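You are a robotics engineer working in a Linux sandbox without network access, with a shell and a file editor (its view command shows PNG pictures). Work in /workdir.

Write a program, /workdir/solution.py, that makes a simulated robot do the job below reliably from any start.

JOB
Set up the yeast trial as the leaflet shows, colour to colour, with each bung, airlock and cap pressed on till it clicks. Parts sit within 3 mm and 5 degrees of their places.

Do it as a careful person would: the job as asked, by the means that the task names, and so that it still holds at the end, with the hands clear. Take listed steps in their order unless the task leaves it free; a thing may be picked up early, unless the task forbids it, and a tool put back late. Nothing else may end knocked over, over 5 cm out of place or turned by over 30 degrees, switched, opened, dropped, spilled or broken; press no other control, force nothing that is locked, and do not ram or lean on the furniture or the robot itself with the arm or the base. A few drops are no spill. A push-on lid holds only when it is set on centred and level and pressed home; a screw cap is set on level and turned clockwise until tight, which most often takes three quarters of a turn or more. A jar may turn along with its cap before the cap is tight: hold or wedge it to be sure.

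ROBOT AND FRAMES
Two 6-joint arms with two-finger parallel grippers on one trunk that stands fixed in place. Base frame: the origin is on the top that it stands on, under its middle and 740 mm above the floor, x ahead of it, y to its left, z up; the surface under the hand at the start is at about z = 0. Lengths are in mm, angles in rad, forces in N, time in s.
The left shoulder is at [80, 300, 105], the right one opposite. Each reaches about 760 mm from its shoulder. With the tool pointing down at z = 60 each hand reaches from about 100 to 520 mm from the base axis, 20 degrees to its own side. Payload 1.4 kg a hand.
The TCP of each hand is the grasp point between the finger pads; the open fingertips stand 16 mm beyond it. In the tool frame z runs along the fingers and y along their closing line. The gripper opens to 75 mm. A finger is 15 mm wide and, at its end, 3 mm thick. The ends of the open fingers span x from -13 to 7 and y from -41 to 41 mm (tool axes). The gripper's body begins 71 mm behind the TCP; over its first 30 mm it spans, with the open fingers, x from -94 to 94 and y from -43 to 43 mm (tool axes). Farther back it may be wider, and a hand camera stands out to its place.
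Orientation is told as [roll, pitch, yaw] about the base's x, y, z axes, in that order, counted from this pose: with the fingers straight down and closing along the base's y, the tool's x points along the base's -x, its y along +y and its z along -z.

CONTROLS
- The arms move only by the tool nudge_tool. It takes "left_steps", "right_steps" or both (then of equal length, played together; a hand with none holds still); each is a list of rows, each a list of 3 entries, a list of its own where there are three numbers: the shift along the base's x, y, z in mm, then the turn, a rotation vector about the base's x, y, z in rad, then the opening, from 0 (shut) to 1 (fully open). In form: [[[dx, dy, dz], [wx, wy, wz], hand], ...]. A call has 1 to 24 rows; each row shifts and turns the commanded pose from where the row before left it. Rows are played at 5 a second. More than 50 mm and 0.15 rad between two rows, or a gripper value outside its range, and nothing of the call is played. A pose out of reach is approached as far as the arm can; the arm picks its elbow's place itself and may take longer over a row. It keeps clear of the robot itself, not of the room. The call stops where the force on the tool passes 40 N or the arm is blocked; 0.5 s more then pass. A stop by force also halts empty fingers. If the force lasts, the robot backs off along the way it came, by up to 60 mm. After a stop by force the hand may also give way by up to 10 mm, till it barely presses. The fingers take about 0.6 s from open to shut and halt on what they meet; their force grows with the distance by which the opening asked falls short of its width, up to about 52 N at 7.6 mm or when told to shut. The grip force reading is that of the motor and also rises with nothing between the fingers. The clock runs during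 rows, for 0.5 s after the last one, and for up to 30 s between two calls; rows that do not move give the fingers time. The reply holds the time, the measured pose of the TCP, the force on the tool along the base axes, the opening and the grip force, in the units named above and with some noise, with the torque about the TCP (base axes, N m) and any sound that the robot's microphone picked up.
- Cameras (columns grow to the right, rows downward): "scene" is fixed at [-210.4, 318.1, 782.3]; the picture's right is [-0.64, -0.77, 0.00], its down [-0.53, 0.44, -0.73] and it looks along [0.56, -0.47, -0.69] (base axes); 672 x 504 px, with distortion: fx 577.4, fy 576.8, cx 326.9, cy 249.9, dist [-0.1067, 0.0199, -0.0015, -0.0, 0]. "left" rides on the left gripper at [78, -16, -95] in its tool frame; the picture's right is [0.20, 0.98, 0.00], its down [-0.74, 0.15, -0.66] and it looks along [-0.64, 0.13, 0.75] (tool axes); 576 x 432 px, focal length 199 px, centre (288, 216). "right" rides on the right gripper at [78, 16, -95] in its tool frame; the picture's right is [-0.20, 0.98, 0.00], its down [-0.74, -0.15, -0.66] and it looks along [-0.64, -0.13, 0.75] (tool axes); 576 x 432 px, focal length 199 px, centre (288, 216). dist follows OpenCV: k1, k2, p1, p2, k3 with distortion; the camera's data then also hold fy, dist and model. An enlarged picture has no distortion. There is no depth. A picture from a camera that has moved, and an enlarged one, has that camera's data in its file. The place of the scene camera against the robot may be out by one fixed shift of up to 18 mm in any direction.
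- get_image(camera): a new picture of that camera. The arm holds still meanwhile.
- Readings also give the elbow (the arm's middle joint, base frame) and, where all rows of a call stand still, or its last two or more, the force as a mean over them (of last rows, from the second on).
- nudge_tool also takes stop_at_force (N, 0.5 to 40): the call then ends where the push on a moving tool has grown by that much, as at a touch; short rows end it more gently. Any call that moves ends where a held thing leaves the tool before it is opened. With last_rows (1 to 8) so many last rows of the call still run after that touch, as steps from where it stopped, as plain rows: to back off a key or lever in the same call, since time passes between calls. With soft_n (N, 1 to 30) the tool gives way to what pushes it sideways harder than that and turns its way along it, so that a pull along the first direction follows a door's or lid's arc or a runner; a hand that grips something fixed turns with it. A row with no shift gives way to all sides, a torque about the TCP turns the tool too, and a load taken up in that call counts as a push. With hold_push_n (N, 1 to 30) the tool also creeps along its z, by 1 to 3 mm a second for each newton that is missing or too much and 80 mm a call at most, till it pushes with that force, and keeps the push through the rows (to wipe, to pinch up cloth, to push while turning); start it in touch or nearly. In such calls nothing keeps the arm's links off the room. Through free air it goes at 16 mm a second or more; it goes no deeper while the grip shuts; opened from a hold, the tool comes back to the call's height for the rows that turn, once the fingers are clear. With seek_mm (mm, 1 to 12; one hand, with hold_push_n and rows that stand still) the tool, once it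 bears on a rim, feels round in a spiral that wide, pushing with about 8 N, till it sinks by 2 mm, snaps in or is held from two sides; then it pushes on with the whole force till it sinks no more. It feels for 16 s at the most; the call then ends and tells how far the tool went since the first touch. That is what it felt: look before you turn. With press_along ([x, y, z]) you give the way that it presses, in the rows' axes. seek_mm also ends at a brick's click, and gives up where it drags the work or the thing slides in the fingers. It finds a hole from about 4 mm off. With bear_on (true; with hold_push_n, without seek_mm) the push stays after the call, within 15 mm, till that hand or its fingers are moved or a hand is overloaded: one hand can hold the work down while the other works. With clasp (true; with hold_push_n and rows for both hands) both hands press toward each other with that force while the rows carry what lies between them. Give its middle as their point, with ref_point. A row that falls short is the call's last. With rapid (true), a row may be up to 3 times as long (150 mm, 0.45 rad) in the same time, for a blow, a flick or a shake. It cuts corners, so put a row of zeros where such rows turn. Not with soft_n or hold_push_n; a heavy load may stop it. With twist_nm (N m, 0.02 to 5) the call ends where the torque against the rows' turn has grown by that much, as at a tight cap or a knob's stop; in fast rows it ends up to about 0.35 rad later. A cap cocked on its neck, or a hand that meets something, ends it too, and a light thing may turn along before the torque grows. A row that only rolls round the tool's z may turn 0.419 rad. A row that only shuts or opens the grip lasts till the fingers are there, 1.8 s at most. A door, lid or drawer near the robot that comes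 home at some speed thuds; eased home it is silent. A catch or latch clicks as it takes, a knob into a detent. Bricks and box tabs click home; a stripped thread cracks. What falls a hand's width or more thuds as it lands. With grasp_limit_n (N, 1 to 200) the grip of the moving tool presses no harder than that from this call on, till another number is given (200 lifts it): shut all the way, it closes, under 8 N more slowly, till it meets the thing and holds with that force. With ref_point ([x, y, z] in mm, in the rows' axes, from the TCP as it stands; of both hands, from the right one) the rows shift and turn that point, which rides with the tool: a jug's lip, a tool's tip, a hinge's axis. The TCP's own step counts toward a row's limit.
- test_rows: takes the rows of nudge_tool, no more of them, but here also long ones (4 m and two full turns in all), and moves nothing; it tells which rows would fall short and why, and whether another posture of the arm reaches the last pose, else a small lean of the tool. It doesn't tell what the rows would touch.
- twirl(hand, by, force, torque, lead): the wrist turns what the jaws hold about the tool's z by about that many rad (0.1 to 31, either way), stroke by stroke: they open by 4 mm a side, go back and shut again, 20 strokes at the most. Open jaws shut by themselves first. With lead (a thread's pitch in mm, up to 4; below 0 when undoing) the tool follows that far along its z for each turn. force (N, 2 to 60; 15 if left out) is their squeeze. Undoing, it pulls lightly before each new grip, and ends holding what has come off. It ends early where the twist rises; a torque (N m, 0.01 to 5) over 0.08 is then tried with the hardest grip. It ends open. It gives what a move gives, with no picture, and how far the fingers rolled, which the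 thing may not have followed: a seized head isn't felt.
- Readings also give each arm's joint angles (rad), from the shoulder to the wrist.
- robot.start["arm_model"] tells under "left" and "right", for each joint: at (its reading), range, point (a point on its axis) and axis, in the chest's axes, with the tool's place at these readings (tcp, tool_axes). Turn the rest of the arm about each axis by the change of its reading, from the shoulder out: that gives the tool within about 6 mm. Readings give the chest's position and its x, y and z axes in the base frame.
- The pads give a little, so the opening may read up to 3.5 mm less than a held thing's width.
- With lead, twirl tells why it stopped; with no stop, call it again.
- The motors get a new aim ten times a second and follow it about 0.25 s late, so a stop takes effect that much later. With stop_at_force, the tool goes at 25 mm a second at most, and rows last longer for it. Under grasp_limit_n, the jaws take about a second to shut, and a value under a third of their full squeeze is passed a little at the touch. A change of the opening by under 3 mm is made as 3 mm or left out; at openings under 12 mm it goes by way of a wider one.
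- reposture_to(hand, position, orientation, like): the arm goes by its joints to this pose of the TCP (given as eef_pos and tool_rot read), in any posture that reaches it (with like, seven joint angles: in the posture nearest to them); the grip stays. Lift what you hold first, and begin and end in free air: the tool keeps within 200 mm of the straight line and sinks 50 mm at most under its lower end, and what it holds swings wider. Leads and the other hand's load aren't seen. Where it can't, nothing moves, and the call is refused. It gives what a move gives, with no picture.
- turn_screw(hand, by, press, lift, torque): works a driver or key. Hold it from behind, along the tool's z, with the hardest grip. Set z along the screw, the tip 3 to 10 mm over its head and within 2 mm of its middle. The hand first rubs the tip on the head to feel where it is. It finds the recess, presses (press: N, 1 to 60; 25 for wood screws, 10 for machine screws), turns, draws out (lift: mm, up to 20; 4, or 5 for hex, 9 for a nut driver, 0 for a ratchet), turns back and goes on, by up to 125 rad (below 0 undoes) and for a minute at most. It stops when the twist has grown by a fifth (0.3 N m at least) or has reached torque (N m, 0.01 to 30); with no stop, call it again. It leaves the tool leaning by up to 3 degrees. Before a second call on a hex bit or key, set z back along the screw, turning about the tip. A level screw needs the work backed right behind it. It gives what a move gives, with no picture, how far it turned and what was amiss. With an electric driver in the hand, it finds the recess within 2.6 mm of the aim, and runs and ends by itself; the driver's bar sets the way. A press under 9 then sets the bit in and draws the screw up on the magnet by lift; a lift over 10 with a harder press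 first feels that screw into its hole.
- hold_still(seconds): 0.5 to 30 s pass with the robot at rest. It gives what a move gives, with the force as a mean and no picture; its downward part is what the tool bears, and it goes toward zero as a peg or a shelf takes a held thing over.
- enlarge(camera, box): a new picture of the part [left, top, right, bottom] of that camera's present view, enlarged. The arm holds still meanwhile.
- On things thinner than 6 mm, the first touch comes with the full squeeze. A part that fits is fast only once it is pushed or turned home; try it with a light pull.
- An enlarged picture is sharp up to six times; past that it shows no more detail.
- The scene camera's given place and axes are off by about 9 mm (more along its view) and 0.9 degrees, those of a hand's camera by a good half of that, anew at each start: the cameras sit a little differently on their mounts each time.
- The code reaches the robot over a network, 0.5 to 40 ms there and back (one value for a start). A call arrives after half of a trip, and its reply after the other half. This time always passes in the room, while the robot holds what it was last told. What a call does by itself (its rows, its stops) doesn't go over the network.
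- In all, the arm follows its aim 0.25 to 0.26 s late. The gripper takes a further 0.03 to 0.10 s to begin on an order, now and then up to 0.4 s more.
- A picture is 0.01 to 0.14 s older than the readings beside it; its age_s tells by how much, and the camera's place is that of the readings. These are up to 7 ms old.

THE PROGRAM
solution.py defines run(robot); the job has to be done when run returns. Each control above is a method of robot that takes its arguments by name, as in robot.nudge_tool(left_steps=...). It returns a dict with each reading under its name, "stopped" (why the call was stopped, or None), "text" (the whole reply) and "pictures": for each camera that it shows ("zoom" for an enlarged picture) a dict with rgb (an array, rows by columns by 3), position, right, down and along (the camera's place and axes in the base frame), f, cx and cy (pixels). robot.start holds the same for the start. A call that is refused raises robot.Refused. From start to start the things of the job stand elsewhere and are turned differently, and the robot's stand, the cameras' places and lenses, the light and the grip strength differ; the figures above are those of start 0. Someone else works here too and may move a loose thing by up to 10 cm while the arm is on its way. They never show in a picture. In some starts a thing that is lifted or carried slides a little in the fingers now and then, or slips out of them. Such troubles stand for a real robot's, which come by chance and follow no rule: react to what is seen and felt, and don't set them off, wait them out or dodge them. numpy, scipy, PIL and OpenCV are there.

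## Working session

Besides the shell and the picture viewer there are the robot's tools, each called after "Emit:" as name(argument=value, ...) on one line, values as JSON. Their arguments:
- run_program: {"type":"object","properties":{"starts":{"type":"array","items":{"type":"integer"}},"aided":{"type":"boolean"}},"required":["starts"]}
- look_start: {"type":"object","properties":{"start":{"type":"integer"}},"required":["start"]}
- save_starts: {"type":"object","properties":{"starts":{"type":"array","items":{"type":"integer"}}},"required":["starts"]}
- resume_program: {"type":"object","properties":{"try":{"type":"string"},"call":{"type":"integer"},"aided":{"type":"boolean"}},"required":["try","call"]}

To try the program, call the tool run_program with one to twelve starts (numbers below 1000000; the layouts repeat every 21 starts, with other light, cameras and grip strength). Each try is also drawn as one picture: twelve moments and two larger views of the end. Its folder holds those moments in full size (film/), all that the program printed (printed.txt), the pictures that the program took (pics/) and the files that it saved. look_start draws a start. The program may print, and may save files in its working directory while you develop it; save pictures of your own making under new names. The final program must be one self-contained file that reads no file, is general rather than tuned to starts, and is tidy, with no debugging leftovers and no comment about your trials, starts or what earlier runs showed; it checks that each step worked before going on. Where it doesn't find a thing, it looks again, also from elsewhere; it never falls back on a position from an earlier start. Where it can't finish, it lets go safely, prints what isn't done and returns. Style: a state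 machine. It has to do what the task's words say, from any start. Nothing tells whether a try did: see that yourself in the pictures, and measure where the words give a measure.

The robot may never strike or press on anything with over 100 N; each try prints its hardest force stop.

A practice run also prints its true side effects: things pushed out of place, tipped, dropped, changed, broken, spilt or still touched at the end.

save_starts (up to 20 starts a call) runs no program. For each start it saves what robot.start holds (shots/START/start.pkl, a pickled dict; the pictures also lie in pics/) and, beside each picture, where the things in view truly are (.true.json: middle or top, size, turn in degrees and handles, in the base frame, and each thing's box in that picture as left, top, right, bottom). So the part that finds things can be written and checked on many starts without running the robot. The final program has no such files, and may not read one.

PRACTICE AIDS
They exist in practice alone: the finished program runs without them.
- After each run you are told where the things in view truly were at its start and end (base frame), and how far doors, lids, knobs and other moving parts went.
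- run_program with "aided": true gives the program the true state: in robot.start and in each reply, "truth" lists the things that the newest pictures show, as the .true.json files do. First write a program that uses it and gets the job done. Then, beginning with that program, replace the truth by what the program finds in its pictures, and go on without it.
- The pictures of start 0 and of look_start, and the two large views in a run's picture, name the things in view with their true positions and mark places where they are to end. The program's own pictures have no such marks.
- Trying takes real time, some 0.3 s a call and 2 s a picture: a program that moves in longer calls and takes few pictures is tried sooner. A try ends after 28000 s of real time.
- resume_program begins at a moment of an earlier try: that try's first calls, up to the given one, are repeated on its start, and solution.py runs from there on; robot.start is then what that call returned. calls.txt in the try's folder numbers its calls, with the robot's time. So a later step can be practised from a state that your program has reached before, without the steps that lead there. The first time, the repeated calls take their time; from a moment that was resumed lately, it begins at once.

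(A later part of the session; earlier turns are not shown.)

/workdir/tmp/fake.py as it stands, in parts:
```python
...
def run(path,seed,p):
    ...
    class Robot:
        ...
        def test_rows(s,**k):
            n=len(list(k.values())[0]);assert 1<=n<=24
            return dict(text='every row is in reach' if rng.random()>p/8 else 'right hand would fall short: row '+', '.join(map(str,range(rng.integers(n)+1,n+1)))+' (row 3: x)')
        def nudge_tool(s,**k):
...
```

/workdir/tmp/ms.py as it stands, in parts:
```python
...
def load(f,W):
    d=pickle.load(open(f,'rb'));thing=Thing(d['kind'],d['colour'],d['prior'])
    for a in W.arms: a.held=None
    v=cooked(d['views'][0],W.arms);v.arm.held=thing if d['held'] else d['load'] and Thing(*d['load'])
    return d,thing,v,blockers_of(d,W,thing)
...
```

View /workdir/runs/042_start1008/pics/000_scene.png

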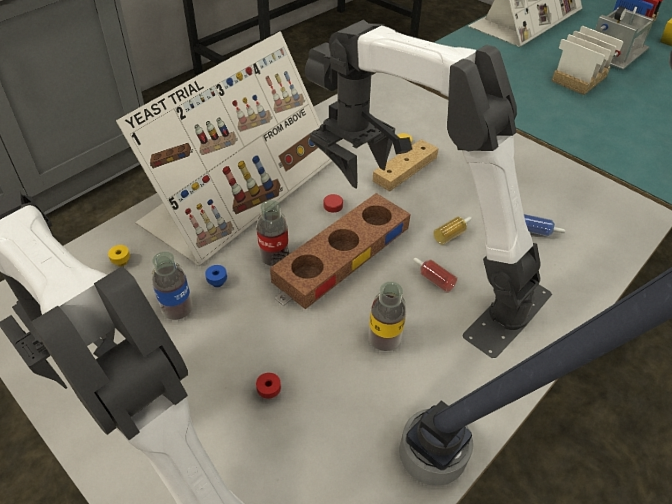

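Emit:
run_program(starts=[2111,2112,2113,2114,2115,2116,2117,2118,2119,2108,2102,2100])

```text
start 2111: the program ran to its end; ended at 1048 s after 897 calls; force stops 0; side effects: none; picture: runs/044_start2111/film.png
truly, at the start (base frame, mm): red trial bottle middle [411.0, 103.0, 64.0], turned -49.0 degrees; yellow trial bottle middle [214.0, -253.0, 64.0], turned -119.0 degrees; blue trial bottle middle [276.0, 204.0, 64.0], turned 60.0 degrees; red bung middle [136.0, 6.0, 14.0], turned -28.0 degrees; red airlock middle [491.0, -28.0, 17.0], turned 167.0 degrees; red dust cap middle [285.0, -198.0, 8.0], turned 100.0 degrees; yellow bung middle [388.0, -290.0, 14.0], turned -139.0 degrees; yellow airlock middle [563.0, -135.0, 17.0], turned 111.0 degrees; yellow dust cap middle [607.0, -67.0, 8.0], turned -158.0 degrees; blue bung middle [194.0, 138.0, 14.0], turned 139.0 degrees; blue airlock middle [757.0, -342.0, 17.0], turned -155.0 degrees; blue dust cap middle [605.0, -311.0, 8.0], turned 84.0 degrees; airlock stand middle [665.0, -240.0, 14.0], turned -45.0 degrees; leaflet middle [618.0, 123.0, 133.0], turned -45.0 degrees
truly, at the end (base frame, mm): red trial bottle middle [335.0, -25.0, 72.0], turned -115.0 degrees; yellow trial bottle middle [404.0, -91.0, 72.0], turned -132.0 degrees; blue trial bottle middle [470.0, -158.0, 72.0], turned -78.0 degrees; red bung middle [335.0, -25.0, 136.0], turned -115.0 degrees; red airlock middle [335.0, -25.0, 170.0], turned -167.0 degrees; red dust cap middle [335.0, -25.0, 211.0], turned 61.0 degrees; yellow bung middle [404.0, -91.0, 136.0], turned 138.0 degrees; yellow airlock middle [404.0, -91.0, 170.0], turned -97.0 degrees; yellow dust cap middle [404.0, -91.0, 211.0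], turned -154.0 degrees; blue bung middle [470.0, -158.0, 136.0], turned 12.0 degrees; blue airlock middle [470.0, -158.0, 170.0], turned -98.0 degrees; blue dust cap middle [470.0, -157.0, 211.0], turned 105.0 degrees
CARRY: the yellow airlock cannot be put there the way it is held
SET_DOWN: the left arm would fall short
The yeast trial is set up.
home 12 snaps 9 troubles 2 calls 897 t 1048.4

start 2112: the program ran to its end; ended at 863 s after 746 calls; force stops 0; side effects: none; picture: runs/044_start2112/film.png
truly, at the start (base frame, mm): red trial bottle middle [331.0, 31.0, 64.0], turned -38.0 degrees; yellow trial bottle middle [480.0, -86.0, 64.0], turned 168.0 degrees; blue trial bottle middle [304.0, 136.0, 64.0], turned -135.0 degrees; red bung middle [254.0, -40.0, 14.0], turned 5.0 degrees; red airlock middle [343.0, -649.0, 17.0], turned 17.0 degrees; red dust cap middle [471.0, -287.0, 8.0], turned -90.0 degrees; yellow bung middle [251.0, -356.0, 14.0], turned 16.0 degrees; yellow airlock middle [365.0, -438.0, 17.0], turned 46.0 degrees; yellow dust cap middle [532.0, -444.0, 8.0], turned -54.0 degrees; blue bung middle [190.0, 57.0, 14.0], turned 60.0 degrees; blue airlock middle [173.0, -524.0, 17.0], turned -59.0 degrees; blue dust cap middle [460.0, -348.0, 8.0], turned -10.0 degrees; airlock stand middle [450.0, -490.0, 14.0], turned -90.0 degrees; leaflet middle [650.0, -168.0, 133.0], turned -91.0 degrees
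truly, at the end (base frame, mm): red trial bottle middle [371.0, -104.0, 72.0], turned -63.0 degrees; yellow trial bottle middle [371.0, -199.0, 72.0], turned 122.0 degrees; blue trial bottle middle [371.0, -294.0, 72.0], turned -162.0 degrees; red bung middle [371.0, -104.0, 136.0], turned -63.0 degrees; red airlock middle [371.0, -104.0, 170.0], turned -175.0 degrees; red dust cap middle [371.0, -104.0, 211.0], turned -162.0 degrees; yellow bung middle [371.0, -199.0, 136.0], turned -58.0 degrees; yellow airlock middle [371.0, -199.0, 170.0], turned 167.0 degrees; yellow dust cap middle [371.0, -199.0, 211.0], turned -32.0 degrees; blue bung middle [371.0, -294.0, 136.0], turned -71.0 degrees; blue airlock middle [371.0, -294.0, 170.0], turned -118.0 degrees; blue dust cap middle [371.0, -294.0, 211.0], turned -23.0 degrees
The yeast trial is set up.
home 12 snaps 9 troubles 0 calls 746 t 863.4

start 2113: the program ran to its end; ended at 1036 s after 916 calls; force stops 0; side effects: none; picture: runs/044_start2113/film.png
truly, at the start (base frame, mm): red trial bottle middle [274.0, 360.0, 64.0], turned 97.0 degrees; yellow trial bottle middle [60.0, 112.0, 64.0], turned -94.0 degrees; blue trial bottle middle [366.0, 48.0, 64.0], turned 70.0 degrees; red bung middle [192.0, -11.0, 14.0], turned -117.0 degrees; red airlock middle [738.0, -345.0, 17.0], turned 165.0 degrees; red dust cap middle [615.0, -350.0, 8.0], turned -160.0 degrees; yellow bung middle [331.0, -168.0, 14.0], turned 4.0 degrees; yellow airlock middle [453.0, -354.0, 17.0], turned 179.0 degrees; yellow dust cap middle [389.0, -283.0, 8.0], turned -166.0 degrees; blue bung middle [376.0, 253.0, 14.0], turned -95.0 degrees; blue airlock middle [493.0, -54.0, 17.0], turned 131.0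 degrees; blue dust cap middle [258.0, -263.0, 8.0], turned 22.0 degrees; airlock stand middle [665.0, -240.0, 14.0], turned -45.0 degrees; leaflet middle [650.0, 28.0, 133.0], turned -53.0 degrees
truly, at the end (base frame, mm): red trial bottle middle [336.0, -26.0, 72.0], turned -172.0 degrees; yellow trial bottle middle [403.0, -90.0, 72.0], turned 124.0 degrees; blue trial bottle middle [469.0, -160.0, 72.0], turned 111.0 degrees; red bung middle [336.0, -26.0, 136.0], turned 8.0 degrees; red airlock middle [337.0, -25.0, 170.0], turned 90.0 degrees; red dust cap middle [337.0, -25.0, 211.0], turned -105.0 degrees; yellow bung middle [403.0, -90.0, 136.0], turned -56.0 degrees; yellow airlock middle [403.0, -90.0, 170.0], turned -109.0 degrees; yellow dust cap middle [403.0, -90.0, 211.0], turned -91.0 degrees; blue bung middle [469.0, -160.0, 136.0], turned -159.0 degrees; blue airlock middle [469.0, -160.0, 170.0], turned -132.0 degrees; blue dust cap middle [469.0, -160.0, 211.0], turned 91.0 degrees
The yeast trial is set up.
home 12 snaps 9 troubles 0 calls 916 t 1035.8

start 2114: the program ran to its end; ended at 991 s after 881 calls; force stops 0; side effects: none; picture: runs/044_start2114/film.png
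truly, at the start (base frame, mm): red trial bottle middle [296.0, -161.0, 64.0], turned 119.0 degrees; yellow trial bottle middle [655.0, 77.0, 64.0], turned 174.0 degrees; blue trial bottle middle [534.0, 64.0, 64.0], turned 16.0 degrees; red bung middle [249.0, 87.0, 14.0], turned -175.0 degrees; red airlock middle [517.0, -496.0, 17.0], turned 91.0 degrees; red dust cap middle [383.0, -691.0, 8.0], turned -47.0 degrees; yellow bung middle [368.0, 51.0, 14.0], turned -174.0 degrees; yellow airlock middle [203.0, -571.0, 17.0], turned 147.0 degrees; yellow dust cap middle [111.0, -434.0, 8.0], turned -124.0 degrees; blue bung middle [391.0, 172.0, 14.0], turned 131.0 degrees; blue airlock middle [228.0, -286.0, 17.0], turned 118.0 degrees; blue dust cap middle [492.0, -248.0, 8.0], turned 13.0 degrees; airlock stand middle [450.0, -490.0, 14.0], turned -90.0 degrees; leaflet middle [657.0, -204.0, 133.0], turned -85.0 degrees
truly, at the end (base frame, mm): red trial bottle middle [369.0, -105.0, 72.0], turned 0.0 degrees; yellow trial bottle middle [370.0, -199.0, 72.0], turned -176.0 degrees; blue trial bottle middle [369.0, -296.0, 72.0], turned -61.0 degrees; red bung middle [369.0, -105.0, 136.0], turned 0.0 degrees; red airlock middle [369.0, -105.0, 170.0], turned -179.0 degrees; red dust cap middle [369.0, -105.0, 211.0], turned 18.0 degrees; yellow bung middle [370.0, -199.0, 136.0], turned 94.0 degrees; yellow airlock middle [370.0, -199.0, 170.0], turned 155.0 degrees; yellow dust cap middle [370.0, -199.0, 211.0], turned -82.0 degrees; blue bung middle [369.0, -296.0, 136.0], turned 29.0 degrees; blue airlock middle [369.0, -296.0, 170.0], turned 142.0 degrees; blue dust cap middle [369.0, -296.0, 211.0], turned -53.0 degrees; airlock stand middle [450.0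, -490.0, 14.0], turned -90.0 degrees
The yeast trial is set up.
home 12 snaps 9 troubles 0 calls 881 t 991.2

start 2115: the program ran to its end; ended at 1079 s after 973 calls; force stops 0; side effects: none; picture: runs/044_start2115/film.png
truly, at the start (base frame, mm): red trial bottle middle [382.0, 121.0, 64.0], turned 53.0 degrees; yellow trial bottle middle [499.0, 16.0, 64.0], turned -35.0 degrees; blue trial bottle middle [90.0, 95.0, 64.0], turned -171.0 degrees; red bung middle [485.0, -84.0, 14.0], turned 169.0 degrees; red airlock middle [286.0, -535.0, 17.0], turned -96.0 degrees; red dust cap middle [522.0, -316.0, 8.0], turned -24.0 degrees; yellow bung middle [250.0, 108.0, 14.0], turned -163.0 degrees; yellow airlock middle [315.0, -423.0, 17.0], turned 96.0 degrees; yellow dust cap middle [170.0, -329.0, 8.0], turned -2.0 degrees; blue bung middle [241.0, 3.0, 14.0], turned -45.0 degrees; blue airlock middle [522.0, -439.0, 17.0], turned 101.0 degrees; blue dust cap middle [510.0, -230.0, 8.0], turned 176.0 degrees; airlock stand middle [450.0, -490.0, 14.0], turned -90.0 degrees
truly, at the end (base frame, mm): red trial bottle middle [372.0, -104.0, 72.0], turned 16.0 degrees; yellow trial bottle middle [370.0, -199.0, 72.0], turned -129.0 degrees; blue trial bottle middle [370.0, -294.0, 72.0], turned 107.0 degrees; red bung middle [372.0, -104.0, 136.0], turned 106.0 degrees; red airlock middle [372.0, -104.0, 170.0], turned -64.0 degrees; red dust cap middle [371.0, -103.0, 211.0], turned -6.0 degrees; yellow bung middle [370.0, -200.0, 136.0], turned 51.0 degrees; yellow airlock middle [370.0, -200.0, 170.0], turned 160.0 degrees; yellow dust cap middle [370.0, -200.0, 211.0], turned -96.0 degrees; blue bung middle [370.0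, -294.0, 136.0], turned -163.0 degrees; blue airlock middle [370.0, -294.0, 170.0], turned -143.0 degrees; blue dust cap middle [370.0, -294.0, 211.0], turned 133.0 degrees; airlock stand middle [450.0, -490.0, 14.0], turned -90.0 degrees
APPROACH: the red airlock is not where it was
APPROACH: the right arm cannot reach there
The yeast trial is set up.
home 12 snaps 9 troubles 2 calls 973 t 1079.4

start 2116: the program ran to its end; ended at 925 s after 805 calls; force stops 0; side effects: none; picture: runs/044_start2116/film.png
truly, at the start (base frame, mm): red trial bottle middle [342.0, 35.0, 64.0], turned 129.0 degrees; yellow trial bottle middle [495.0, -104.0, 64.0], turned -126.0 degrees; blue trial bottle middle [399.0, 141.0, 64.0], turned -30.0 degrees; red bung middle [231.0, -128.0, 14.0], turned -173.0 degrees; red airlock middle [511.0, -320.0, 17.0], turned 72.0 degrees; red dust cap middle [317.0, -533.0, 8.0], turned 109.0 degrees; yellow bung middle [214.0, 76.0, 14.0], turned -39.0 degrees; yellow airlock middle [487.0, -196.0, 17.0], turned -9.0 degrees; yellow dust cap middle [590.0, -504.0, 8.0], turned 94.0 degrees; blue bung middle [531.0, 21.0, 14.0], turned -149.0 degrees; blue airlock middle [531.0, -478.0, 17.0], turned 88.0 degrees; blue dust cap middle [302.0, -207.0, 8.0], turned 63.0 degrees; airlock stand middle [450.0, -490.0, 14.0], turned -90.0 degrees; leaflet middle [674.0, -200.0, 133.0], turned -90.0 degrees
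truly, at the end (base frame, mm): yellow trial bottle middle [371.0, -199.0, 72.0], turned 143.0 degrees; blue trial bottle middle [372.0, -294.0, 72.0], turned -139.0 degrees; red bung middle [370.0, -106.0, 136.0], turned 102.0 degrees; red airlock middle [370.0, -106.0, 170.0], turned 170.0 degrees; red dust cap middle [370.0, -106.0, 211.0], turned -119.0 degrees; yellow airlock middle [371.0, -199.0, 170.0], turned 166.0 degrees; yellow dust cap middle [371.0, -199.0, 211.0], turned 130.0 degrees; blue bung middle [372.0, -294.0, 136.0], turned 131.0 degrees; blue airlock middle [371.0, -294.0, 170.0], turned -142.0 degrees; blue dust cap middle [371.0, -294.0, 211.0], turned 91.0 degrees; airlock stand middle [450.0, -490.0, 14.0], turned -90.0 degrees
APPROACH: the blue airlock is not where it was
The yeast trial is set up.
home 12 snaps 9 troubles 1 calls 805 t 924.8

start 2117: the program ran to its end; ended at 1183 s after 936 calls; force stops 0; side effects: none; picture: runs/044_start2117/film.png
truly, at the start (base frame, mm): red trial bottle middle [131.0, -61.0, 64.0], turned 109.0 degrees; yellow trial bottle middle [579.0, 97.0, 64.0], turned 177.0 degrees; blue trial bottle middle [368.0, 166.0, 64.0], turned -6.0 degrees; red bung middle [232.0, 38.0, 14.0], turned 144.0 degrees; red airlock middle [280.0, -604.0, 17.0], turned -176.0 degrees; red dust cap middle [383.0, -652.0, 8.0], turned -35.0 degrees; yellow bung middle [367.0, 36.0, 14.0], turned -126.0 degrees; yellow airlock middle [253.0, -433.0, 17.0], turned -41.0 degrees; yellow dust cap middle [153.0, -538.0, 8.0], turned -28.0 degrees; blue bung middle [79.0, 133.0, 14.0], turned 152.0 degrees; blue airlock middle [435.0, -264.0, 17.0], turned 62.0 degrees; blue dust cap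 middle [197.0, -175.0, 8.0], turned -37.0 degrees; airlock stand middle [400.0, -490.0, 14.0], turned -90.0 degrees; leaflet middle [629.0, -173.0, 133.0], turned -89.0 degrees
truly, at the end (base frame, mm): red trial bottle middle [319.0, -104.0, 72.0], turned 160.0 degrees; yellow trial bottle middle [579.0, 97.0, 64.0], turned 177.0 degrees; blue trial bottle middle [321.0, -294.0, 72.0], turned -127.0 degrees; red bung middle [319.0, -104.0, 136.0], turned 70.0 degrees; red airlock middle [319.0, -104.0, 170.0], turned -101.0 degrees; red dust cap middle [319.0, -104.0, 211.0], turned 38.0 degrees; yellow bung middle [367.0, 36.0, 14.0], turned -126.0 degrees; yellow airlock middle [253.0, -433.0, 17.0], turned -41.0 degrees; yellow dust cap middle [153.0, -538.0, 8.0], turned -28.0 degrees; blue bung middle [321.0, -294.0, 136.0], turned -37.0 degrees; blue airlock middle [321.0, -294.0, 170.0], turned -128.0 degrees; blue dust cap middle [321.0, -294.0, 211.0], turned -13.0 degrees; airlock stand middle [400.0, -490.0, 14.0], turned -90.0 degrees
LIFT: the blue bottle did not come away
Not in place: yellow bottle, yellow bung, yellow airlock, yellow cap
home 8 snaps 6 troubles 1 calls 936 t 1182.5

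start 2118: the program ran to its end; ended at 1123 s after 966 calls; force stops 0; side effects: none; picture: runs/044_start2118/film.png
truly, at the start (base frame, mm): red trial bottle middle [127.0, -14.0, 64.0], turned -71.0 degrees; yellow trial bottle middle [476.0, -152.0, 64.0], turned 176.0 degrees; blue trial bottle middle [143.0, -203.0, 64.0], turned 121.0 degrees; red airlock middle [345.0, -417.0, 17.0], turned -128.0 degrees; red dust cap middle [156.0, -597.0, 8.0], turned -176.0 degrees; yellow bung middle [226.0, -192.0, 14.0], turned 17.0 degrees; yellow airlock middle [375.0, -283.0, 40.0], turned 16.0 degrees; yellow dust cap middle [238.0, -600.0, 8.0], turned 96.0 degrees; blue bung middle [594.0, -4.0, 14.0], turned 172.0 degrees; blue airlock middle [401.0, -637.0, 17.0], turned -16.0 degrees; blue dust cap middle [258.0, -342.0, 8.0], turned -62.0 degrees; leaflet middle [623.0, -280.0, 133.0], turned -90.0 degrees; airlock stand middle [450.0, -490.0, 14.0], turned -90.0 degrees
truly, at the end (base frame, mm): red trial bottle middle [372.0, -103.0, 72.0], turned 134.0 degrees; yellow trial bottle middle [369.0, -198.0, 72.0], turned 170.0 degrees; blue trial bottle middle [371.0, -295.0, 72.0], turned -149.0 degrees; red bung middle [372.0, -103.0, 136.0], turned -46.0 degrees; red airlock middle [372.0, -103.0, 170.0], turned -168.0 degrees; red dust cap middle [371.0, -103.0, 211.0], turned -122.0 degrees; yellow bung middle [369.0, -199.0, 136.0], turned -100.0 degrees; yellow airlock middle [369.0, -199.0, 170.0], turned 7.0 degrees; yellow dust cap middle [369.0, -199.0, 211.0], turned 118.0 degrees; blue bung middle [371.0, -295.0, 136.0], turned 31.0 degrees; blue airlock middle [371.0, -295.0, 170.0], turned -127.0 degrees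; blue dust cap middle [370.0, -295.0, 211.0], turned -108.0 degrees
APPROACH: the yellow airlock is not where it was
CARRY: the yellow airlock cannot be put there the way it is held
The yeast trial is set up.
home 12 snaps 9 troubles 2 calls 966 t 1122.8

start 2119: the simulator could not run this start; take another

start 2108: the program ran to its end; ended at 988 s after 861 calls; force stops 0; side effects: none; picture: runs/044_start2108/film.png
truly, at the start (base frame, mm): red trial bottle middle [164.0, 26.0, 64.0], turned -115.0 degrees; yellow trial bottle middle [-3.0, 165.0, 64.0], turned -108.0 degrees; blue trial bottle middle [357.0, -39.0, 64.0], turned 169.0 degrees; red bung middle [80.0, -75.0, 14.0], turned -41.0 degrees; red airlock middle [498.0, 200.0, 17.0], turned 139.0 degrees; red dust cap middle [755.0, 243.0, 8.0], turned -24.0 degrees; yellow bung middle [250.0, -140.0, 14.0], turned 160.0 degrees; yellow airlock middle [716.0, -58.0, 17.0], turned 124.0 degrees; yellow dust cap middle [473.0, -41.0, 8.0], turned -65.0 degrees; blue bung middle [333.0, 226.0, 14.0], turned 130.0 degrees; blue airlock middle [415.0, -131.0, 17.0], turned -22.0 degrees; blue dust cap middle [572.0, -34.0, 8.0], turned -148.0 degrees; leaflet middle [403.0, 374.0, 133.0], turned 1.0 degrees; airlock stand middle [690.0, 150.0, 14.0], turned 0.0 degrees
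truly, at the end (base frame, mm): red trial bottle middle [306.0, 69.0, 72.0], turned -171.0 degrees; yellow trial bottle middle [401.0, 70.0, 72.0], turned 144.0 degrees; blue trial bottle middle [494.0, 69.0, 72.0], turned 119.0 degrees; red bung middle [306.0, 69.0, 136.0], turned -171.0 degrees; red airlock middle [306.0, 69.0, 170.0], turned 162.0 degrees; red dust cap middle [305.0, 69.0, 211.0], turned -122.0 degrees; yellow bung middle [401.0, 70.0, 136.0], turned 144.0 degrees; yellow airlock middle [401.0, 70.0, 170.0], turned -139.0 degrees; yellow dust cap middle [402.0, 70.0, 211.0], turned -83.0 degrees; blue bung middle [494.0, 69.0, 136.0], turned 29.0 degrees; blue airlock middle [494.0, 69.0, 170.0], turned 89.0 degrees; blue dust cap middle [494.0, 69.0, 211.0], turned -137.0 degrees; leaflet middle [403.0, 374.0, 133.0], turned 1.0 degrees
The yeast trial is set up.
home 12 snaps 9 troubles 0 calls 861 t 987.5

start 2102: the program ran to its end; ended at 1065 s after 940 calls; force stops 0; side effects: none; picture: runs/044_start2102/film.png
truly, at the start (base frame, mm): red trial bottle middle [456.0, -10.0, 64.0], turned -45.0 degrees; yellow trial bottle middle [250.0, -185.0, 64.0], turned 119.0 degrees; blue trial bottle middle [214.0, -46.0, 64.0], turned 63.0 degrees; red bung middle [326.0, 342.0, 14.0], turned -154.0 degrees; red airlock middle [196.0, -400.0, 17.0], turned -99.0 degrees; red dust cap middle [574.0, -419.0, 8.0], turned 177.0 degrees; yellow bung middle [151.0, 36.0, 14.0], turned 180.0 degrees; yellow airlock middle [517.0, -249.0, 17.0], turned -86.0 degrees; yellow dust cap middle [341.0, -312.0, 8.0], turned 80.0 degrees; blue bung middle [456.0, 152.0, 14.0], turned -135.0 degrees; blue airlock middle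 [489.0, -135.0, 17.0], turned 29.0 degrees; blue dust cap middle [317.0, -436.0, 8.0], turned 72.0 degrees; airlock stand middle [450.0, -390.0, 14.0], turned -90.0 degrees; leaflet middle [676.0, -121.0, 133.0], turned -90.0 degrees
truly, at the end (base frame, mm): red trial bottle middle [370.0, -6.0, 72.0], turned -105.0 degrees; yellow trial bottle middle [369.0, -99.0, 72.0], turned -37.0 degrees; blue trial bottle middle [370.0, -194.0, 72.0], turned 9.0 degrees; red bung middle [370.0, -6.0, 136.0], turned 165.0 degrees; red airlock middle [370.0, -6.0, 170.0], turned -157.0 degrees; red dust cap middle [370.0, -6.0, 211.0], turned -128.0 degrees; yellow bung middle [369.0, -99.0, 136.0], turned -37.0 degrees; yellow airlock middle [369.0, -99.0, 170.0], turned -176.0 degrees; yellow dust cap middle [369.0, -99.0, 211.0], turned 44.0 degrees; blue bung middle [370.0, -195.0, 136.0], turned -171.0 degrees; blue airlock middle [370.0, -195.0, 170.0], turned -171.0 degrees; blue dust cap middle [370.0, -195.0, 211.0], turned 55.0 degrees
The yeast trial is set up.
home 12 snaps 9 troubles 0 calls 940 t 1065.1

start 2100: the program ran to its end; ended at 728 s after 509 calls; force stops 0; side effects: none; picture: runs/044_start2100/film.png
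truly, at the start (base frame, mm): red trial bottle middle [459.0, -103.0, 64.0], turned -155.0 degrees; yellow trial bottle middle [185.0, -106.0, 64.0], turned 137.0 degrees; blue trial bottle middle [488.0, 103.0, 64.0], turned 128.0 degrees; red bung middle [247.0, 100.0, 14.0], turned 168.0 degrees; red airlock middle [212.0, -272.0, 17.0], turned -2.0 degrees; red dust cap middle [480.0, -287.0, 8.0], turned -167.0 degrees; yellow bung middle [656.0, 113.0, 14.0], turned -74.0 degrees; yellow airlock middle [251.0, -398.0, 17.0], turned -98.0 degrees; yellow dust cap middle [516.0, -564.0, 8.0], turned 90.0 degrees; blue bung middle [485.0, 15.0, 14.0], turned -36.0 degrees; blue airlock middle [125.0, -527.0, 17.0], turned -154.0 degrees; blue dust cap middle [141.0, -388.0, 8.0], turned 52.0 degrees; airlock stand middle [450.0, -490.0, 14.0], turned -90.0 degrees; leaflet middle [657.0, -184.0, 133.0], turned -84.0 degrees
truly, at the end (base frame, mm): red trial bottle middle [459.0, -103.0, 64.0], turned -155.0 degrees; yellow trial bottle middle [185.0, -106.0, 64.0], turned 137.0 degrees; blue trial bottle middle [488.0, 103.0, 64.0], turned 128.0 degrees; red bung middle [247.0, 100.0, 14.0], turned 168.0 degrees; red airlock middle [336.0, 58.0, 17.0], turned -120.0 degrees; red dust cap middle [480.0, -287.0, 8.0], turned -167.0 degrees; yellow bung middle [656.0, 113.0, 14.0], turned -74.0 degrees; yellow airlock middle [251.0, -398.0, 17.0], turned -98.0 degrees; yellow dust cap middle [516.0, -564.0, 8.0], turned 90.0 degrees; blue bung middle [485.0, 15.0, 14.0], turned -36.0 degrees; blue airlock middle [309.0, 201.0, 17.0], turned -59.0 degrees; blue dust cap middle [130.0, -386.0, 8.0], turned 55.0 degrees; airlock stand middle [450.0, -490.0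, 14.0], turned -90.0 degrees
GRIP: the fingers missed the blue cap
GRIP: the fingers missed the blue cap
APPROACH: the right arm would fall short
APPROACH: the right arm would fall short
APPROACH: the right arm would fall short
APPROACH: the right arm would fall short
APPROACH: the right arm would fall short
APPROACH: the right arm would fall short
GRIP: the right arm would fall short
APPROACH: the right arm would fall short
APPROACH: the right arm was stopped on its way
APPROACH: the right arm finds no free way
APPROACH: the right arm finds no free way
  r = _umath_linalg.det(a, signature=signature)
CARRY: SVD did not converge
APPROACH: the right arm would fall short
APPROACH: the right arm would fall short
APPROACH: the right arm would fall short
APPROACH: the right arm would fall short
APPROACH: the right arm would fall short
APPROACH: the right arm would fall short
APPROACH: the right arm would fall short
APPROACH: the right arm would fall short
APPROACH: the right arm would fall short
APPROACH: the right arm would fall short
APPROACH: the right arm would fall short
APPROACH: the right arm would fall short
APPROACH: the right arm would fall short
APPROACH: the right arm would fall short
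APPROACH: the right arm would fall short
APPROACH: the right arm would fall short
APPROACH: the right arm would fall short
Not in place: red bottle, yellow bottle, blue bottle, red bung, yellow bung, blue bung, red airlock, yellow airlock, blue airlock, red cap, yellow cap, blue cap
home 0 snaps 0 troubles 31 calls 509 t 728.0
```

```bash
cd /workdir; grep -E "TROUBLE|BARRED|STOP|move |yellow bottle|found|DOUBT|yellow True|yellow False" runs/044_start2117/log.txt | cut -c1-230 | head -60
```

```text
[94 132s] yellow True [('bottle', 582.0, 101.0, 64.0, 0.79), ('bung', 371.0, 39.0, 21.0, 0.97), ('airlock', 249.0, -424.0, 16.0, 0.85), ('cap', 159.0, -538.0, 5.0, 0.97)]
[168 235s] yellow True [('bung', 371.0, 38.0, 21.0, 0.97), ('bung', 159.0, -537.0, 11.0, 0.57), ('airlock', 250.0, -424.0, 18.0, 0.72), ('cap', 159.0, -537.0, 10.0, 0.98)]
[168 235s] yellow False []
[194 280s] yellow True []
[194 280s] yellow False []
[234 338s] yellow True []
[234 338s] yellow False []
[304 435s] yellow True []
[304 435s] yellow False []
[334 476s] yellow True []
[334 476s] yellow False []
[376 541s] yellow True []
[376 541s] yellow False []
[452 646s] yellow True []
[452 646s] yellow False []
[452 646s]    move red bottle left seat 1.55 0 w 35 h 123.72 tilt 40.0 [-76.3  -5.2  25.1  28.7 -12.5  18. ] [ 324.8 -103.5]
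[496 696s]    move blue bottle right seat 1.66 0 w 35 h 123.72 tilt 40.0 [ 56.3  38.9 -32.   43.5  -1.3   2.7] [ 325.8 -293.5]
[517 722s] STOP stopped in row 5 (right hand): the held thing left the tool; the commanded pose is now the measured one ['stopped in row 5 (right hand)']
[517 722s] TROUBLE the blue bottle did not come away
[535 747s]    found blue bottle [366.1 156.3  61.7] lean 2.3 
[535 747s]    move blue bottle right seat 2.46 0 w 35 h 122.73 tilt 50.0 [ 46.6  35.2 -21.5  37.4  37.6 -33.9] [ 325.8 -293.5]
[581 796s]    move red bung right seat 2.93 0 w 38 h 31.4 tilt 20.0 [62.2 17.3 15.5 38.  -0.4  2.9] [ 323.5 -101.5]
[637 851s]    move blue bung right seat 3.51 0 w 38 h 30.66 tilt 30.0 [ 82.7  22.4  10.   33.2  18.2 -32.5] [ 325.1 -292.8]
[686 901s]    move red airlock right seat 3.8 0 w 34 h 57.0 tilt 90.0 [-46.4  33.6  -6.2  63.7  -0.8 -51.1] [ 322.3 -102.8]
[739 954s]    move blue airlock right seat 6.36 0 w 34 h 61.87 tilt -60.0 [ -3.1  18.5  17.5  42.5  27.3 -63.5] [ 326.7 -292. ]
[782 998s]    move red cap right seat 3.4 0 w 41 h 20.89 tilt 30.0 [-47.3  30.6   1.4  28.9   1.9  -4.3] [321.8 -99.1]
[826 1042s]    move blue cap right seat 3.77 0 w 41 h 20.89 tilt 30.0 [ 56.2 -16.5  52.9  52.9 -29.7  86.2] [ 325.7 -292. ]
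[870 1086s] DOUBT blue cap
[883 1104s] yellow True [('bung', 371.0, 39.0, 21.0, 0.99)]
[883 1104s] yellow False [('bung', 371.0, 39.0, 21.0, 0.99)]
[883 1104s]    found yellow bung [371.   38.9  14.4] lean 0.0 
[883 1104s] DOUBT blue cap
[894 1118s] yellow True [('bung', 372.0, 36.0, 17.0, 0.98)]
[894 1118s] yellow False [('bung', 372.0, 36.0, 17.0, 0.99)]
[894 1118s]    found yellow bung [371.9  36.4  10.4] lean 0.0 
[894 1118s] DOUBT blue cap
[907 1140s] yellow True [('airlock', 249.0, -424.0, 14.0, 0.7)]
[907 1140s] yellow False [('airlock', 249.0, -424.0, 15.0, 0.69)]
[907 1140s]    found yellow airlock [ 258.  -431.7   14.5] lean 90.0 
[907 1140s] DOUBT blue cap
[916 1155s] yellow True [('airlock', 245.0, -422.0, 19.0, 0.69)]
[916 1155s] yellow False [('airlock', 249.0, -425.0, 17.0, 0.82)]
[916 1155s]    found yellow airlock [ 258.  -432.6   16.4] lean 86.3 
[916 1155s] DOUBT blue cap
[925 1167s] yellow True [('cap', 160.0, -537.0, 8.0, 0.98)]
[925 1167s] yellow False [('cap', 160.0, -537.0, 8.0, 0.99)]
[925 1167s]    found yellow cap [ 159.5 -537.5    8.2] lean 0.0 
[925 1167s] DOUBT blue cap
[934 1178s] yellow True [('cap', 160.0, -537.0, 6.0, 0.96)]
[934 1178s] yellow False [('cap', 160.0, -537.0, 6.0, 0.99)]
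[934 1178s]    found yellow cap [ 159.9 -537.     6.3] lean 0.0 
[934 1178s] DOUBT blue cap
```

```bash
cd /workdir && sed -n '/CHOOSE/,$p' runs/044_start2100/log.txt | grep -vE "RECOVER|LET_GO|CHOOSE|TROUBLE the right arm would" | sed 's/right hand would fall short//' | cut -c1-130,245-340 | head -90
```

```text
[170 250s]    move red airlock right leave 12.79 0 w 34 h 37.6 tilt -100.0 [11.2 -0.4 41.1 59.2 -2.9 13.1] [378.1  38. ]
[170 250s] APPROACH red airlock
[177 283s]    measure red airlock 0.49 0.9 1.0 [ 212.5 -270.8   15.2] lean 90.1 d [ 0.2 -1.1 -1.7] 
[180 285s]    measure red airlock 0.53 0.93 1.0 [ 212.6 -270.9   16.2] lean 90.9 d [ 0.1 -0.1  1.6] 
[180 285s] GRIP red airlock
[182 287s]    settle [-0.7  0.4  0.9] [0.1 0.1 0.5] 0 [-0.7  0.4  0.9  0.1  0.1  0.5]
[183 288s]    grip 32.8 35.6 [-0.9 -0.   0.3]
[183 288s] LIFT red airlock
[186 290s]    measure red airlock 0.57 1.0 1.0 [ 217.  -267.7   67.8] lean 91.9 d [0.4 1.4 1.1] 
[186 290s] CARRY red airlock
[186 290s]    stance 1.65 [ 43.1  48.2 -29.3  71.8  11.3  73. ]
[192 302s] SET_DOWN red airlock
[193 302s]    measure red airlock 0.56 0.98 1.0 [341.5  59.6  40.3] lean 91.3 d [ 0.4  0.3 -0.5] 
[197 305s] RELEASE red airlock
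[200 308s] CHECK red airlock
[201 308s]    measure red airlock 0.47 0.96 1.0 [338.3  58.3  15.4] lean 90.0 d [-1.8 -1.8 -1.6] 
[201 308s]    move blue cap right leave 13.4 0 w 41 h 33.12 tilt -24.0 [-74.8  -2.3  46.4  65.4   9.7  24.6] [160.  30.]
[201 308s] APPROACH blue cap
[208 328s]    measure blue cap 0.87 1.0 1.0 [ 141.5 -386.6    7.6] lean 1.0 d [-0.4 -0.9 -0.4] 
[211 329s]    measure blue cap 0.85 1.0 1.0 [ 142.7 -386.3    7.8] lean 0.5 d [1.1 0.3 0.2] 
[211 329s] GRIP blue cap
[219 339s]    settle [-0.2  1.6 -1.5] [-0.   0.4  0.3] 3 [ 0.6  2.6 -6.7  0.2  0.4  1.4]
[220 343s]    grip 0.0 0.1 [-0.6  0.1  0.3]
[220 343s] TROUBLE the fingers missed the blue cap
[225 346s] SEARCH blue cap
[238 363s] blue True [('cap', 141.0, -386.0, 6.0, 1.0)]
[238 363s] blue False [('cap', 141.0, -386.0, 6.0, 1.0)]
[238 363s]    found blue cap [ 140.8 -386.     6. ] lean 0.0 
[238 363s]    move blue cap right leave 15.46 0 w 41 h 33.1 tilt -14.0 [-66.1 -11.1  49.1  63.    4.7  22.5] [160.  30.]
[238 363s] APPROACH blue cap
[243 373s]    measure blue cap 0.66 1.0 1.0 [ 142.1 -386.5    7.9] lean 0.6 d [ 1.4 -0.5 -0.1] 
[246 374s]    measure blue cap 0.69 1.0 1.0 [ 142.1 -386.3    7.5] lean 0.6 d [-0.1  0.3 -0.4] 
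[246 374s] GRIP blue cap
[248 376s]    settle [-0.1 -0.8 -1. ] [ 0.1  0.3 -0.1] 0 [-0.1 -0.8 -1.   0.1  0.3 -0.1]
[249 380s]    grip 0.0 9.5 [-0.1 -0.3  0.6]
[249 380s] TROUBLE the fingers missed the blue cap
[254 384s] SEARCH blue cap
[265 396s] blue True [('cap', 130.0, -383.0, 10.0, 0.74)]
[265 396s] blue False [('cap', 130.0, -384.0, 10.0, 0.75)]
[265 396s]    found blue cap [ 130.2 -383.5    9.8] lean 0.0 
[265 396s]    move blue cap right leave 17.09 0 w 41 h 33.04 tilt -26.0 [-78.6  -1.3  46.2  67.    9.   20.7] [160.  30.]
[265 396s] APPROACH blue cap
[270 408s]    measure blue cap 0.86 1.0 1.0 [ 130.7 -383.8    8. ] lean 1.9 d [ 0.7 -0.2 -1.8] 
[271 408s] BARRED right 4 : row 1, 2, 3 (row 1: the arm would meet the robot's body; short by 6.0 mm and 0.017 rad; no clear postu
[272 408s] BARRED right 6 : row 5 (row 5: joint 4 at its end (1 is at the shoulder); short by 9.0 mm and 0.0 rad; no clear posture27.8  86.8   7.4  17.7]
[272 408s]    move blue cap right leave 19.46 0 w 41 h 32.67 tilt -32.0 [-88.3   4.1  46.1  67.7  13.9  21. ] [160.  30.]
[272 408s] APPROACH blue cap
[275 414s] BARRED right 3 : row 2 (row 2: the arm would meet the robot's body; short by 4.0 mm and 0.0 rad; no clear posture reach39.9  75.1  13.3  18.7]
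[276 414s] BARRED right 4 : row 3 (row 3: joint 4 at its end (1 is at the shoulder); short by 9.0 mm and 0.0 rad; no clear posture28.3  86.8  11.   17.9]
[276 414s]    move blue cap right leave 20.81 0 w 41 h 32.82 tilt -30.0 [-84.3   3.1  45.6  67.6  12.2  19.5] [310. 210.]
[276 414s] APPROACH blue cap
[279 420s] BARRED right 4 : row 3 (row 3: the arm would meet the robot's body; short by 3.0 mm and 0.0 rad; no clear posture reach39.5  75.   11.   17.4]
[280 420s] BARRED right 4 : row 2, 3 (row 2: joint 4 at its end (1 is at the shoulder); short by 5.0 mm and 0.0 rad; no clear post30.1  85.6  10.9  17.1]
[280 420s]    move blue cap right leave 20.5 0 w 41 h 33.17 tilt -22.0 [-78.8  -4.8  48.   65.6   9.2  20.4] [160.  30.]
[280 420s] APPROACH blue cap
[285 426s]    measure blue cap 0.83 1.0 1.0 [ 130.2 -384.     7.7] lean 1.5 d [-0.5 -0.3 -1. ] 
[286 426s] BARRED right 4 : row 1, 2, 3 (row 1: the arm would meet the robot's body; short by 9.0 mm and 0.0 rad; no clear posture
[287 426s] BARRED right 6 : row 5 (row 5: joint 4 at its end (1 is at the shoulder); short by 3.0 mm and 0.0 rad; no clear posture29.9  85.6   7.5  17.4]
[287 426s]    move blue cap right leave 23.22 0 w 41 h 32.95 tilt -28.0 [-77.1   2.7  44.4  67.7   9.1  15.7] [160.  30.]
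[287 426s] APPROACH blue cap
[292 436s]    measure blue cap 0.85 1.0 1.0 [ 130.2 -384.1    7.2] lean 1.3 d [-0.  -0.1 -1.3] 
[293 436s] BARRED right 4 : row 1, 2, 3 (row 1: the arm would meet the robot's body; short by 7.0 mm and 0.017 rad; no clear postu
[294 436s] BARRED right 6 : row 5 (row 5: joint 4 at its end (1 is at the shoulder); short by 11.0 mm and 0.0 rad; no clear postur26.3  87.1   7.6  13. ]
[294 436s]    move blue cap right leave 21.57 0 w 41 h 32.82 tilt -30.0 [-74.1   5.6  42.6  68.7   8.   12.9] [160.  30.]
[294 436s] APPROACH blue cap
[299 443s]    measure blue cap 0.84 1.0 1.0 [ 130.1 -384.1    7.6] lean 1.2 d [-0.2  0.1 -0.8] 
[300 443s] BARRED right 4 : row 1, 2, 3 (row 1: the arm would meet the robot's body; short by 5.0 mm and 0.017 rad; no clear postu
[301 443s] BARRED right 5 : row 4 (row 4: joint 4 at its end (1 is at the shoulder); short by 6.0 mm and 0.0 rad; no clear posture26.8  85.9   6.7  10.7]
[301 443s]    move blue cap right leave 22.03 0 w 41 h 32.5 tilt -34.0 [-71.3  11.2  39.6  70.9   7.1   9.6] [310. 210.]
[301 443s] APPROACH blue cap
[306 450s]    measure blue cap 0.87 1.0 1.0 [ 129.9 -384.2    7.5] lean 1.5 d [-0.1 -0.3 -0.9] 
[309 452s]    measure blue cap 0.82 1.0 1.0 [ 130.8 -384.3    8.3] lean 3.4 d [ 1.2 -0.   0.8] 
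[309 452s] GRIP blue cap
[310 452s] BARRED right 6 : row 1, 2, 3, 4, 5 (row 1: the arm would meet the robot's body; short by 4.0 mm and 0.017 rad; no clear
[312 453s]    move blue cap right leave 21.43 0 w 41 h 32.29 tilt -36.0 [-93.9   6.9  46.3  68.1  16.9  19.4] [160.  30.]
[312 453s] APPROACH blue cap
[313 453s] BARRED right 17 : row 1 (row 1: joint 4 at its end (1 is at the shoulder); short by 7.0 mm and 0.017 rad; another postu
[314 453s] BARRED right 25 : row 1 (row 1: joint 4 at its end (1 is at the shoulder); short by 8.0 mm and 0.035 rad; another postu
[315 453s] BARRED right 25 : row 1 (row 1: joint 4 at its end (1 is at the shoulder); short by 9.0 mm and 0.035 rad; another postu
[318 461s] BARRED right 3 : row 2 (row 2: the arm would meet the robot's body; short by 9.0 mm and 0.0 rad; no clear posture reach40.1  75.3  15.9  17.3]
[319 461s] BARRED right 4 : row 3 (row 3: joint 4 at its end (1 is at the shoulder); short by 12.0 mm and 0.0 rad; no clear postur28.6  87.3  13.4  14.7]
[319 461s]    move blue cap right leave 23.18 0 w 41 h 31.55 tilt -42.0 [-99.1  12.5  45.6  69.2  19.4  18.4] [160.  30.]
[319 461s] APPROACH blue cap
[321 466s] STOP None ['right hand out of reach, approached as far as the arm can']
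[321 466s] TROUBLE the right arm was stopped on its way
[323 468s]    move blue cap right leave 20.81 0 w 41 h 31.55 tilt -42.0 [-99.1  12.5  45.6  69.2  19.4  18.4] [160.  30.]
[323 468s] APPROACH blue cap
[324 468s] BARRED right 12 : row 8, 9, 10 (row 8: the arm would meet the robot's body; short by 12.0 mm and 0.07 rad; no clear pos7   33.2   81.6   11.6   19. ]
[325 468s] BARRED right 5 : row 3 (row 3: the arm would meet the robot's body; short by 13.0 mm and 0.052 rad; no clear posture re   35.5   81.6   17.4   15.8]
[326 468s] BARRED right 5 : row 3 (row 3: the arm would meet the robot's body; short by 13.0 mm and 0.052 rad; no clear posture re   35.5   81.6   17.4   15.8]
```

```bash
cd /workdir && grep -E "leaflet" runs/044_start2117/log.txt | head; grep -h "leaflet [0-9]" runs/04[24]*/log.txt | awk '{print $4,$5}' | tr '\n' ';'; echo; ls x; ls tmp | tr '\n' ' ' | cut -c1-3000; cat shots/17/pics/000_scene.true.json | python3 -c "
import json,sys
for t in json.load(sys.stdin)['things']:
    if 'leaf' in t['name']: print(t)"
```

```text
[94 132s] leaflet 279 389
[168 235s] leaflet 468 490
[168 235s] white leaflet [ 609.6 -123.9  131.3] lean 60.0 
262 387;563 402;326 396;584 402;245 393;636 403;128 362;251 386;435 388;270 386;545 405;282 396;554 400;130 366;437 403;320 384;544 405;300 394;542 396;232 395;601 543;335 389;648 403;224 395;543 401;342 384;587 400;279 389;468 490;224 393;524 402;636 404;
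dev.py
e1.py
e2.py
e3.py
e4.py
e5.py
r1.py
r2.py
s1.py
s2.py
t1.py
a.png b.png c.png c1.py c2.py c3.py c4.py c5.py c6.py d1.py d10.py d11.py d2.py d3.py d4.py d5.py d6.py d7.py d8.py d9.py dv.py e.py e1.py e2.py e3.py ed.py fake.py fake_1052.txt fake_1184.txt fake_128.txt fake_135.txt fake_137.txt fake_139.txt fake_142.txt fake_144.txt fake_145.txt fake_155.txt fake_157.txt fake_161.txt fake_168.txt fake_187.txt fake_195.txt fake_198.txt fake_205.txt fake_3.txt fake_6.txt final_041.py fl.py fr.py inhand.pkl j1.py j2.py j3.py j4.py j5.py k1.py k2.py lay.py lib_mc.py lint.py m_bak1 m_bak10 m_bak11 m_bak2 m_bak3 m_bak4 m_bak5 m_bak6 m_bak7 m_bak8 m_bak9 map.py mask.png mc.py mc1.txt mcfail_1_156.pkl mcfail_1_314.pkl mcfail_1_326.pkl mcfail_1_476.pkl mo.png mo1.png ms.py ms1.pkl ms2.pkl ms_r.py mv.py o1.txt o2.txt p1.out p1.py plot.py q.py q1.py q10.py q2.py q3.py q4.py q5.py q6.py q7.py q8.py q9.py r1.py r2.py replay.py rt.py s1.py s2.py s3.py s4.py s5.py self.pkl sh.py sl.py sv.py sv_107_24.txt sv_107_44.txt sv_113_24.txt sv_113_44.txt sv_114_24.txt sv_114_44.txt sv_116_24.txt sv_116_44.txt sv_118_24.txt sv_118_44.txt sv_121_24.txt sv_121_44.txt sv_123_24.txt sv_123_44.txt sv_128_24.txt sv_128_44.txt sv_134_24.txt sv_134_44.txt sv_135_24.txt sv_135_44.txt sv_137_24.txt sv_137_44.txt sv_139_24.txt sv_139_44.txt sv_142_24.txt sv_142_44.txt sv_144_24.txt sv_144_44.txt sv_145_24.txt sv_145_44.txt t1.py t2.py t3.py t4.py t5.py t6.py t7.py tr.py w.py 
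{'name': 'leaflet', 'centre': [629.0, -173.0, 133.0], 'size': [420.0, 193.0, 265.0], 'yaw': -89.0, 'tilt': 0, 'foot_top_z': [0.0, 265.0], 'box': [128, 28, 342, 223]}
```

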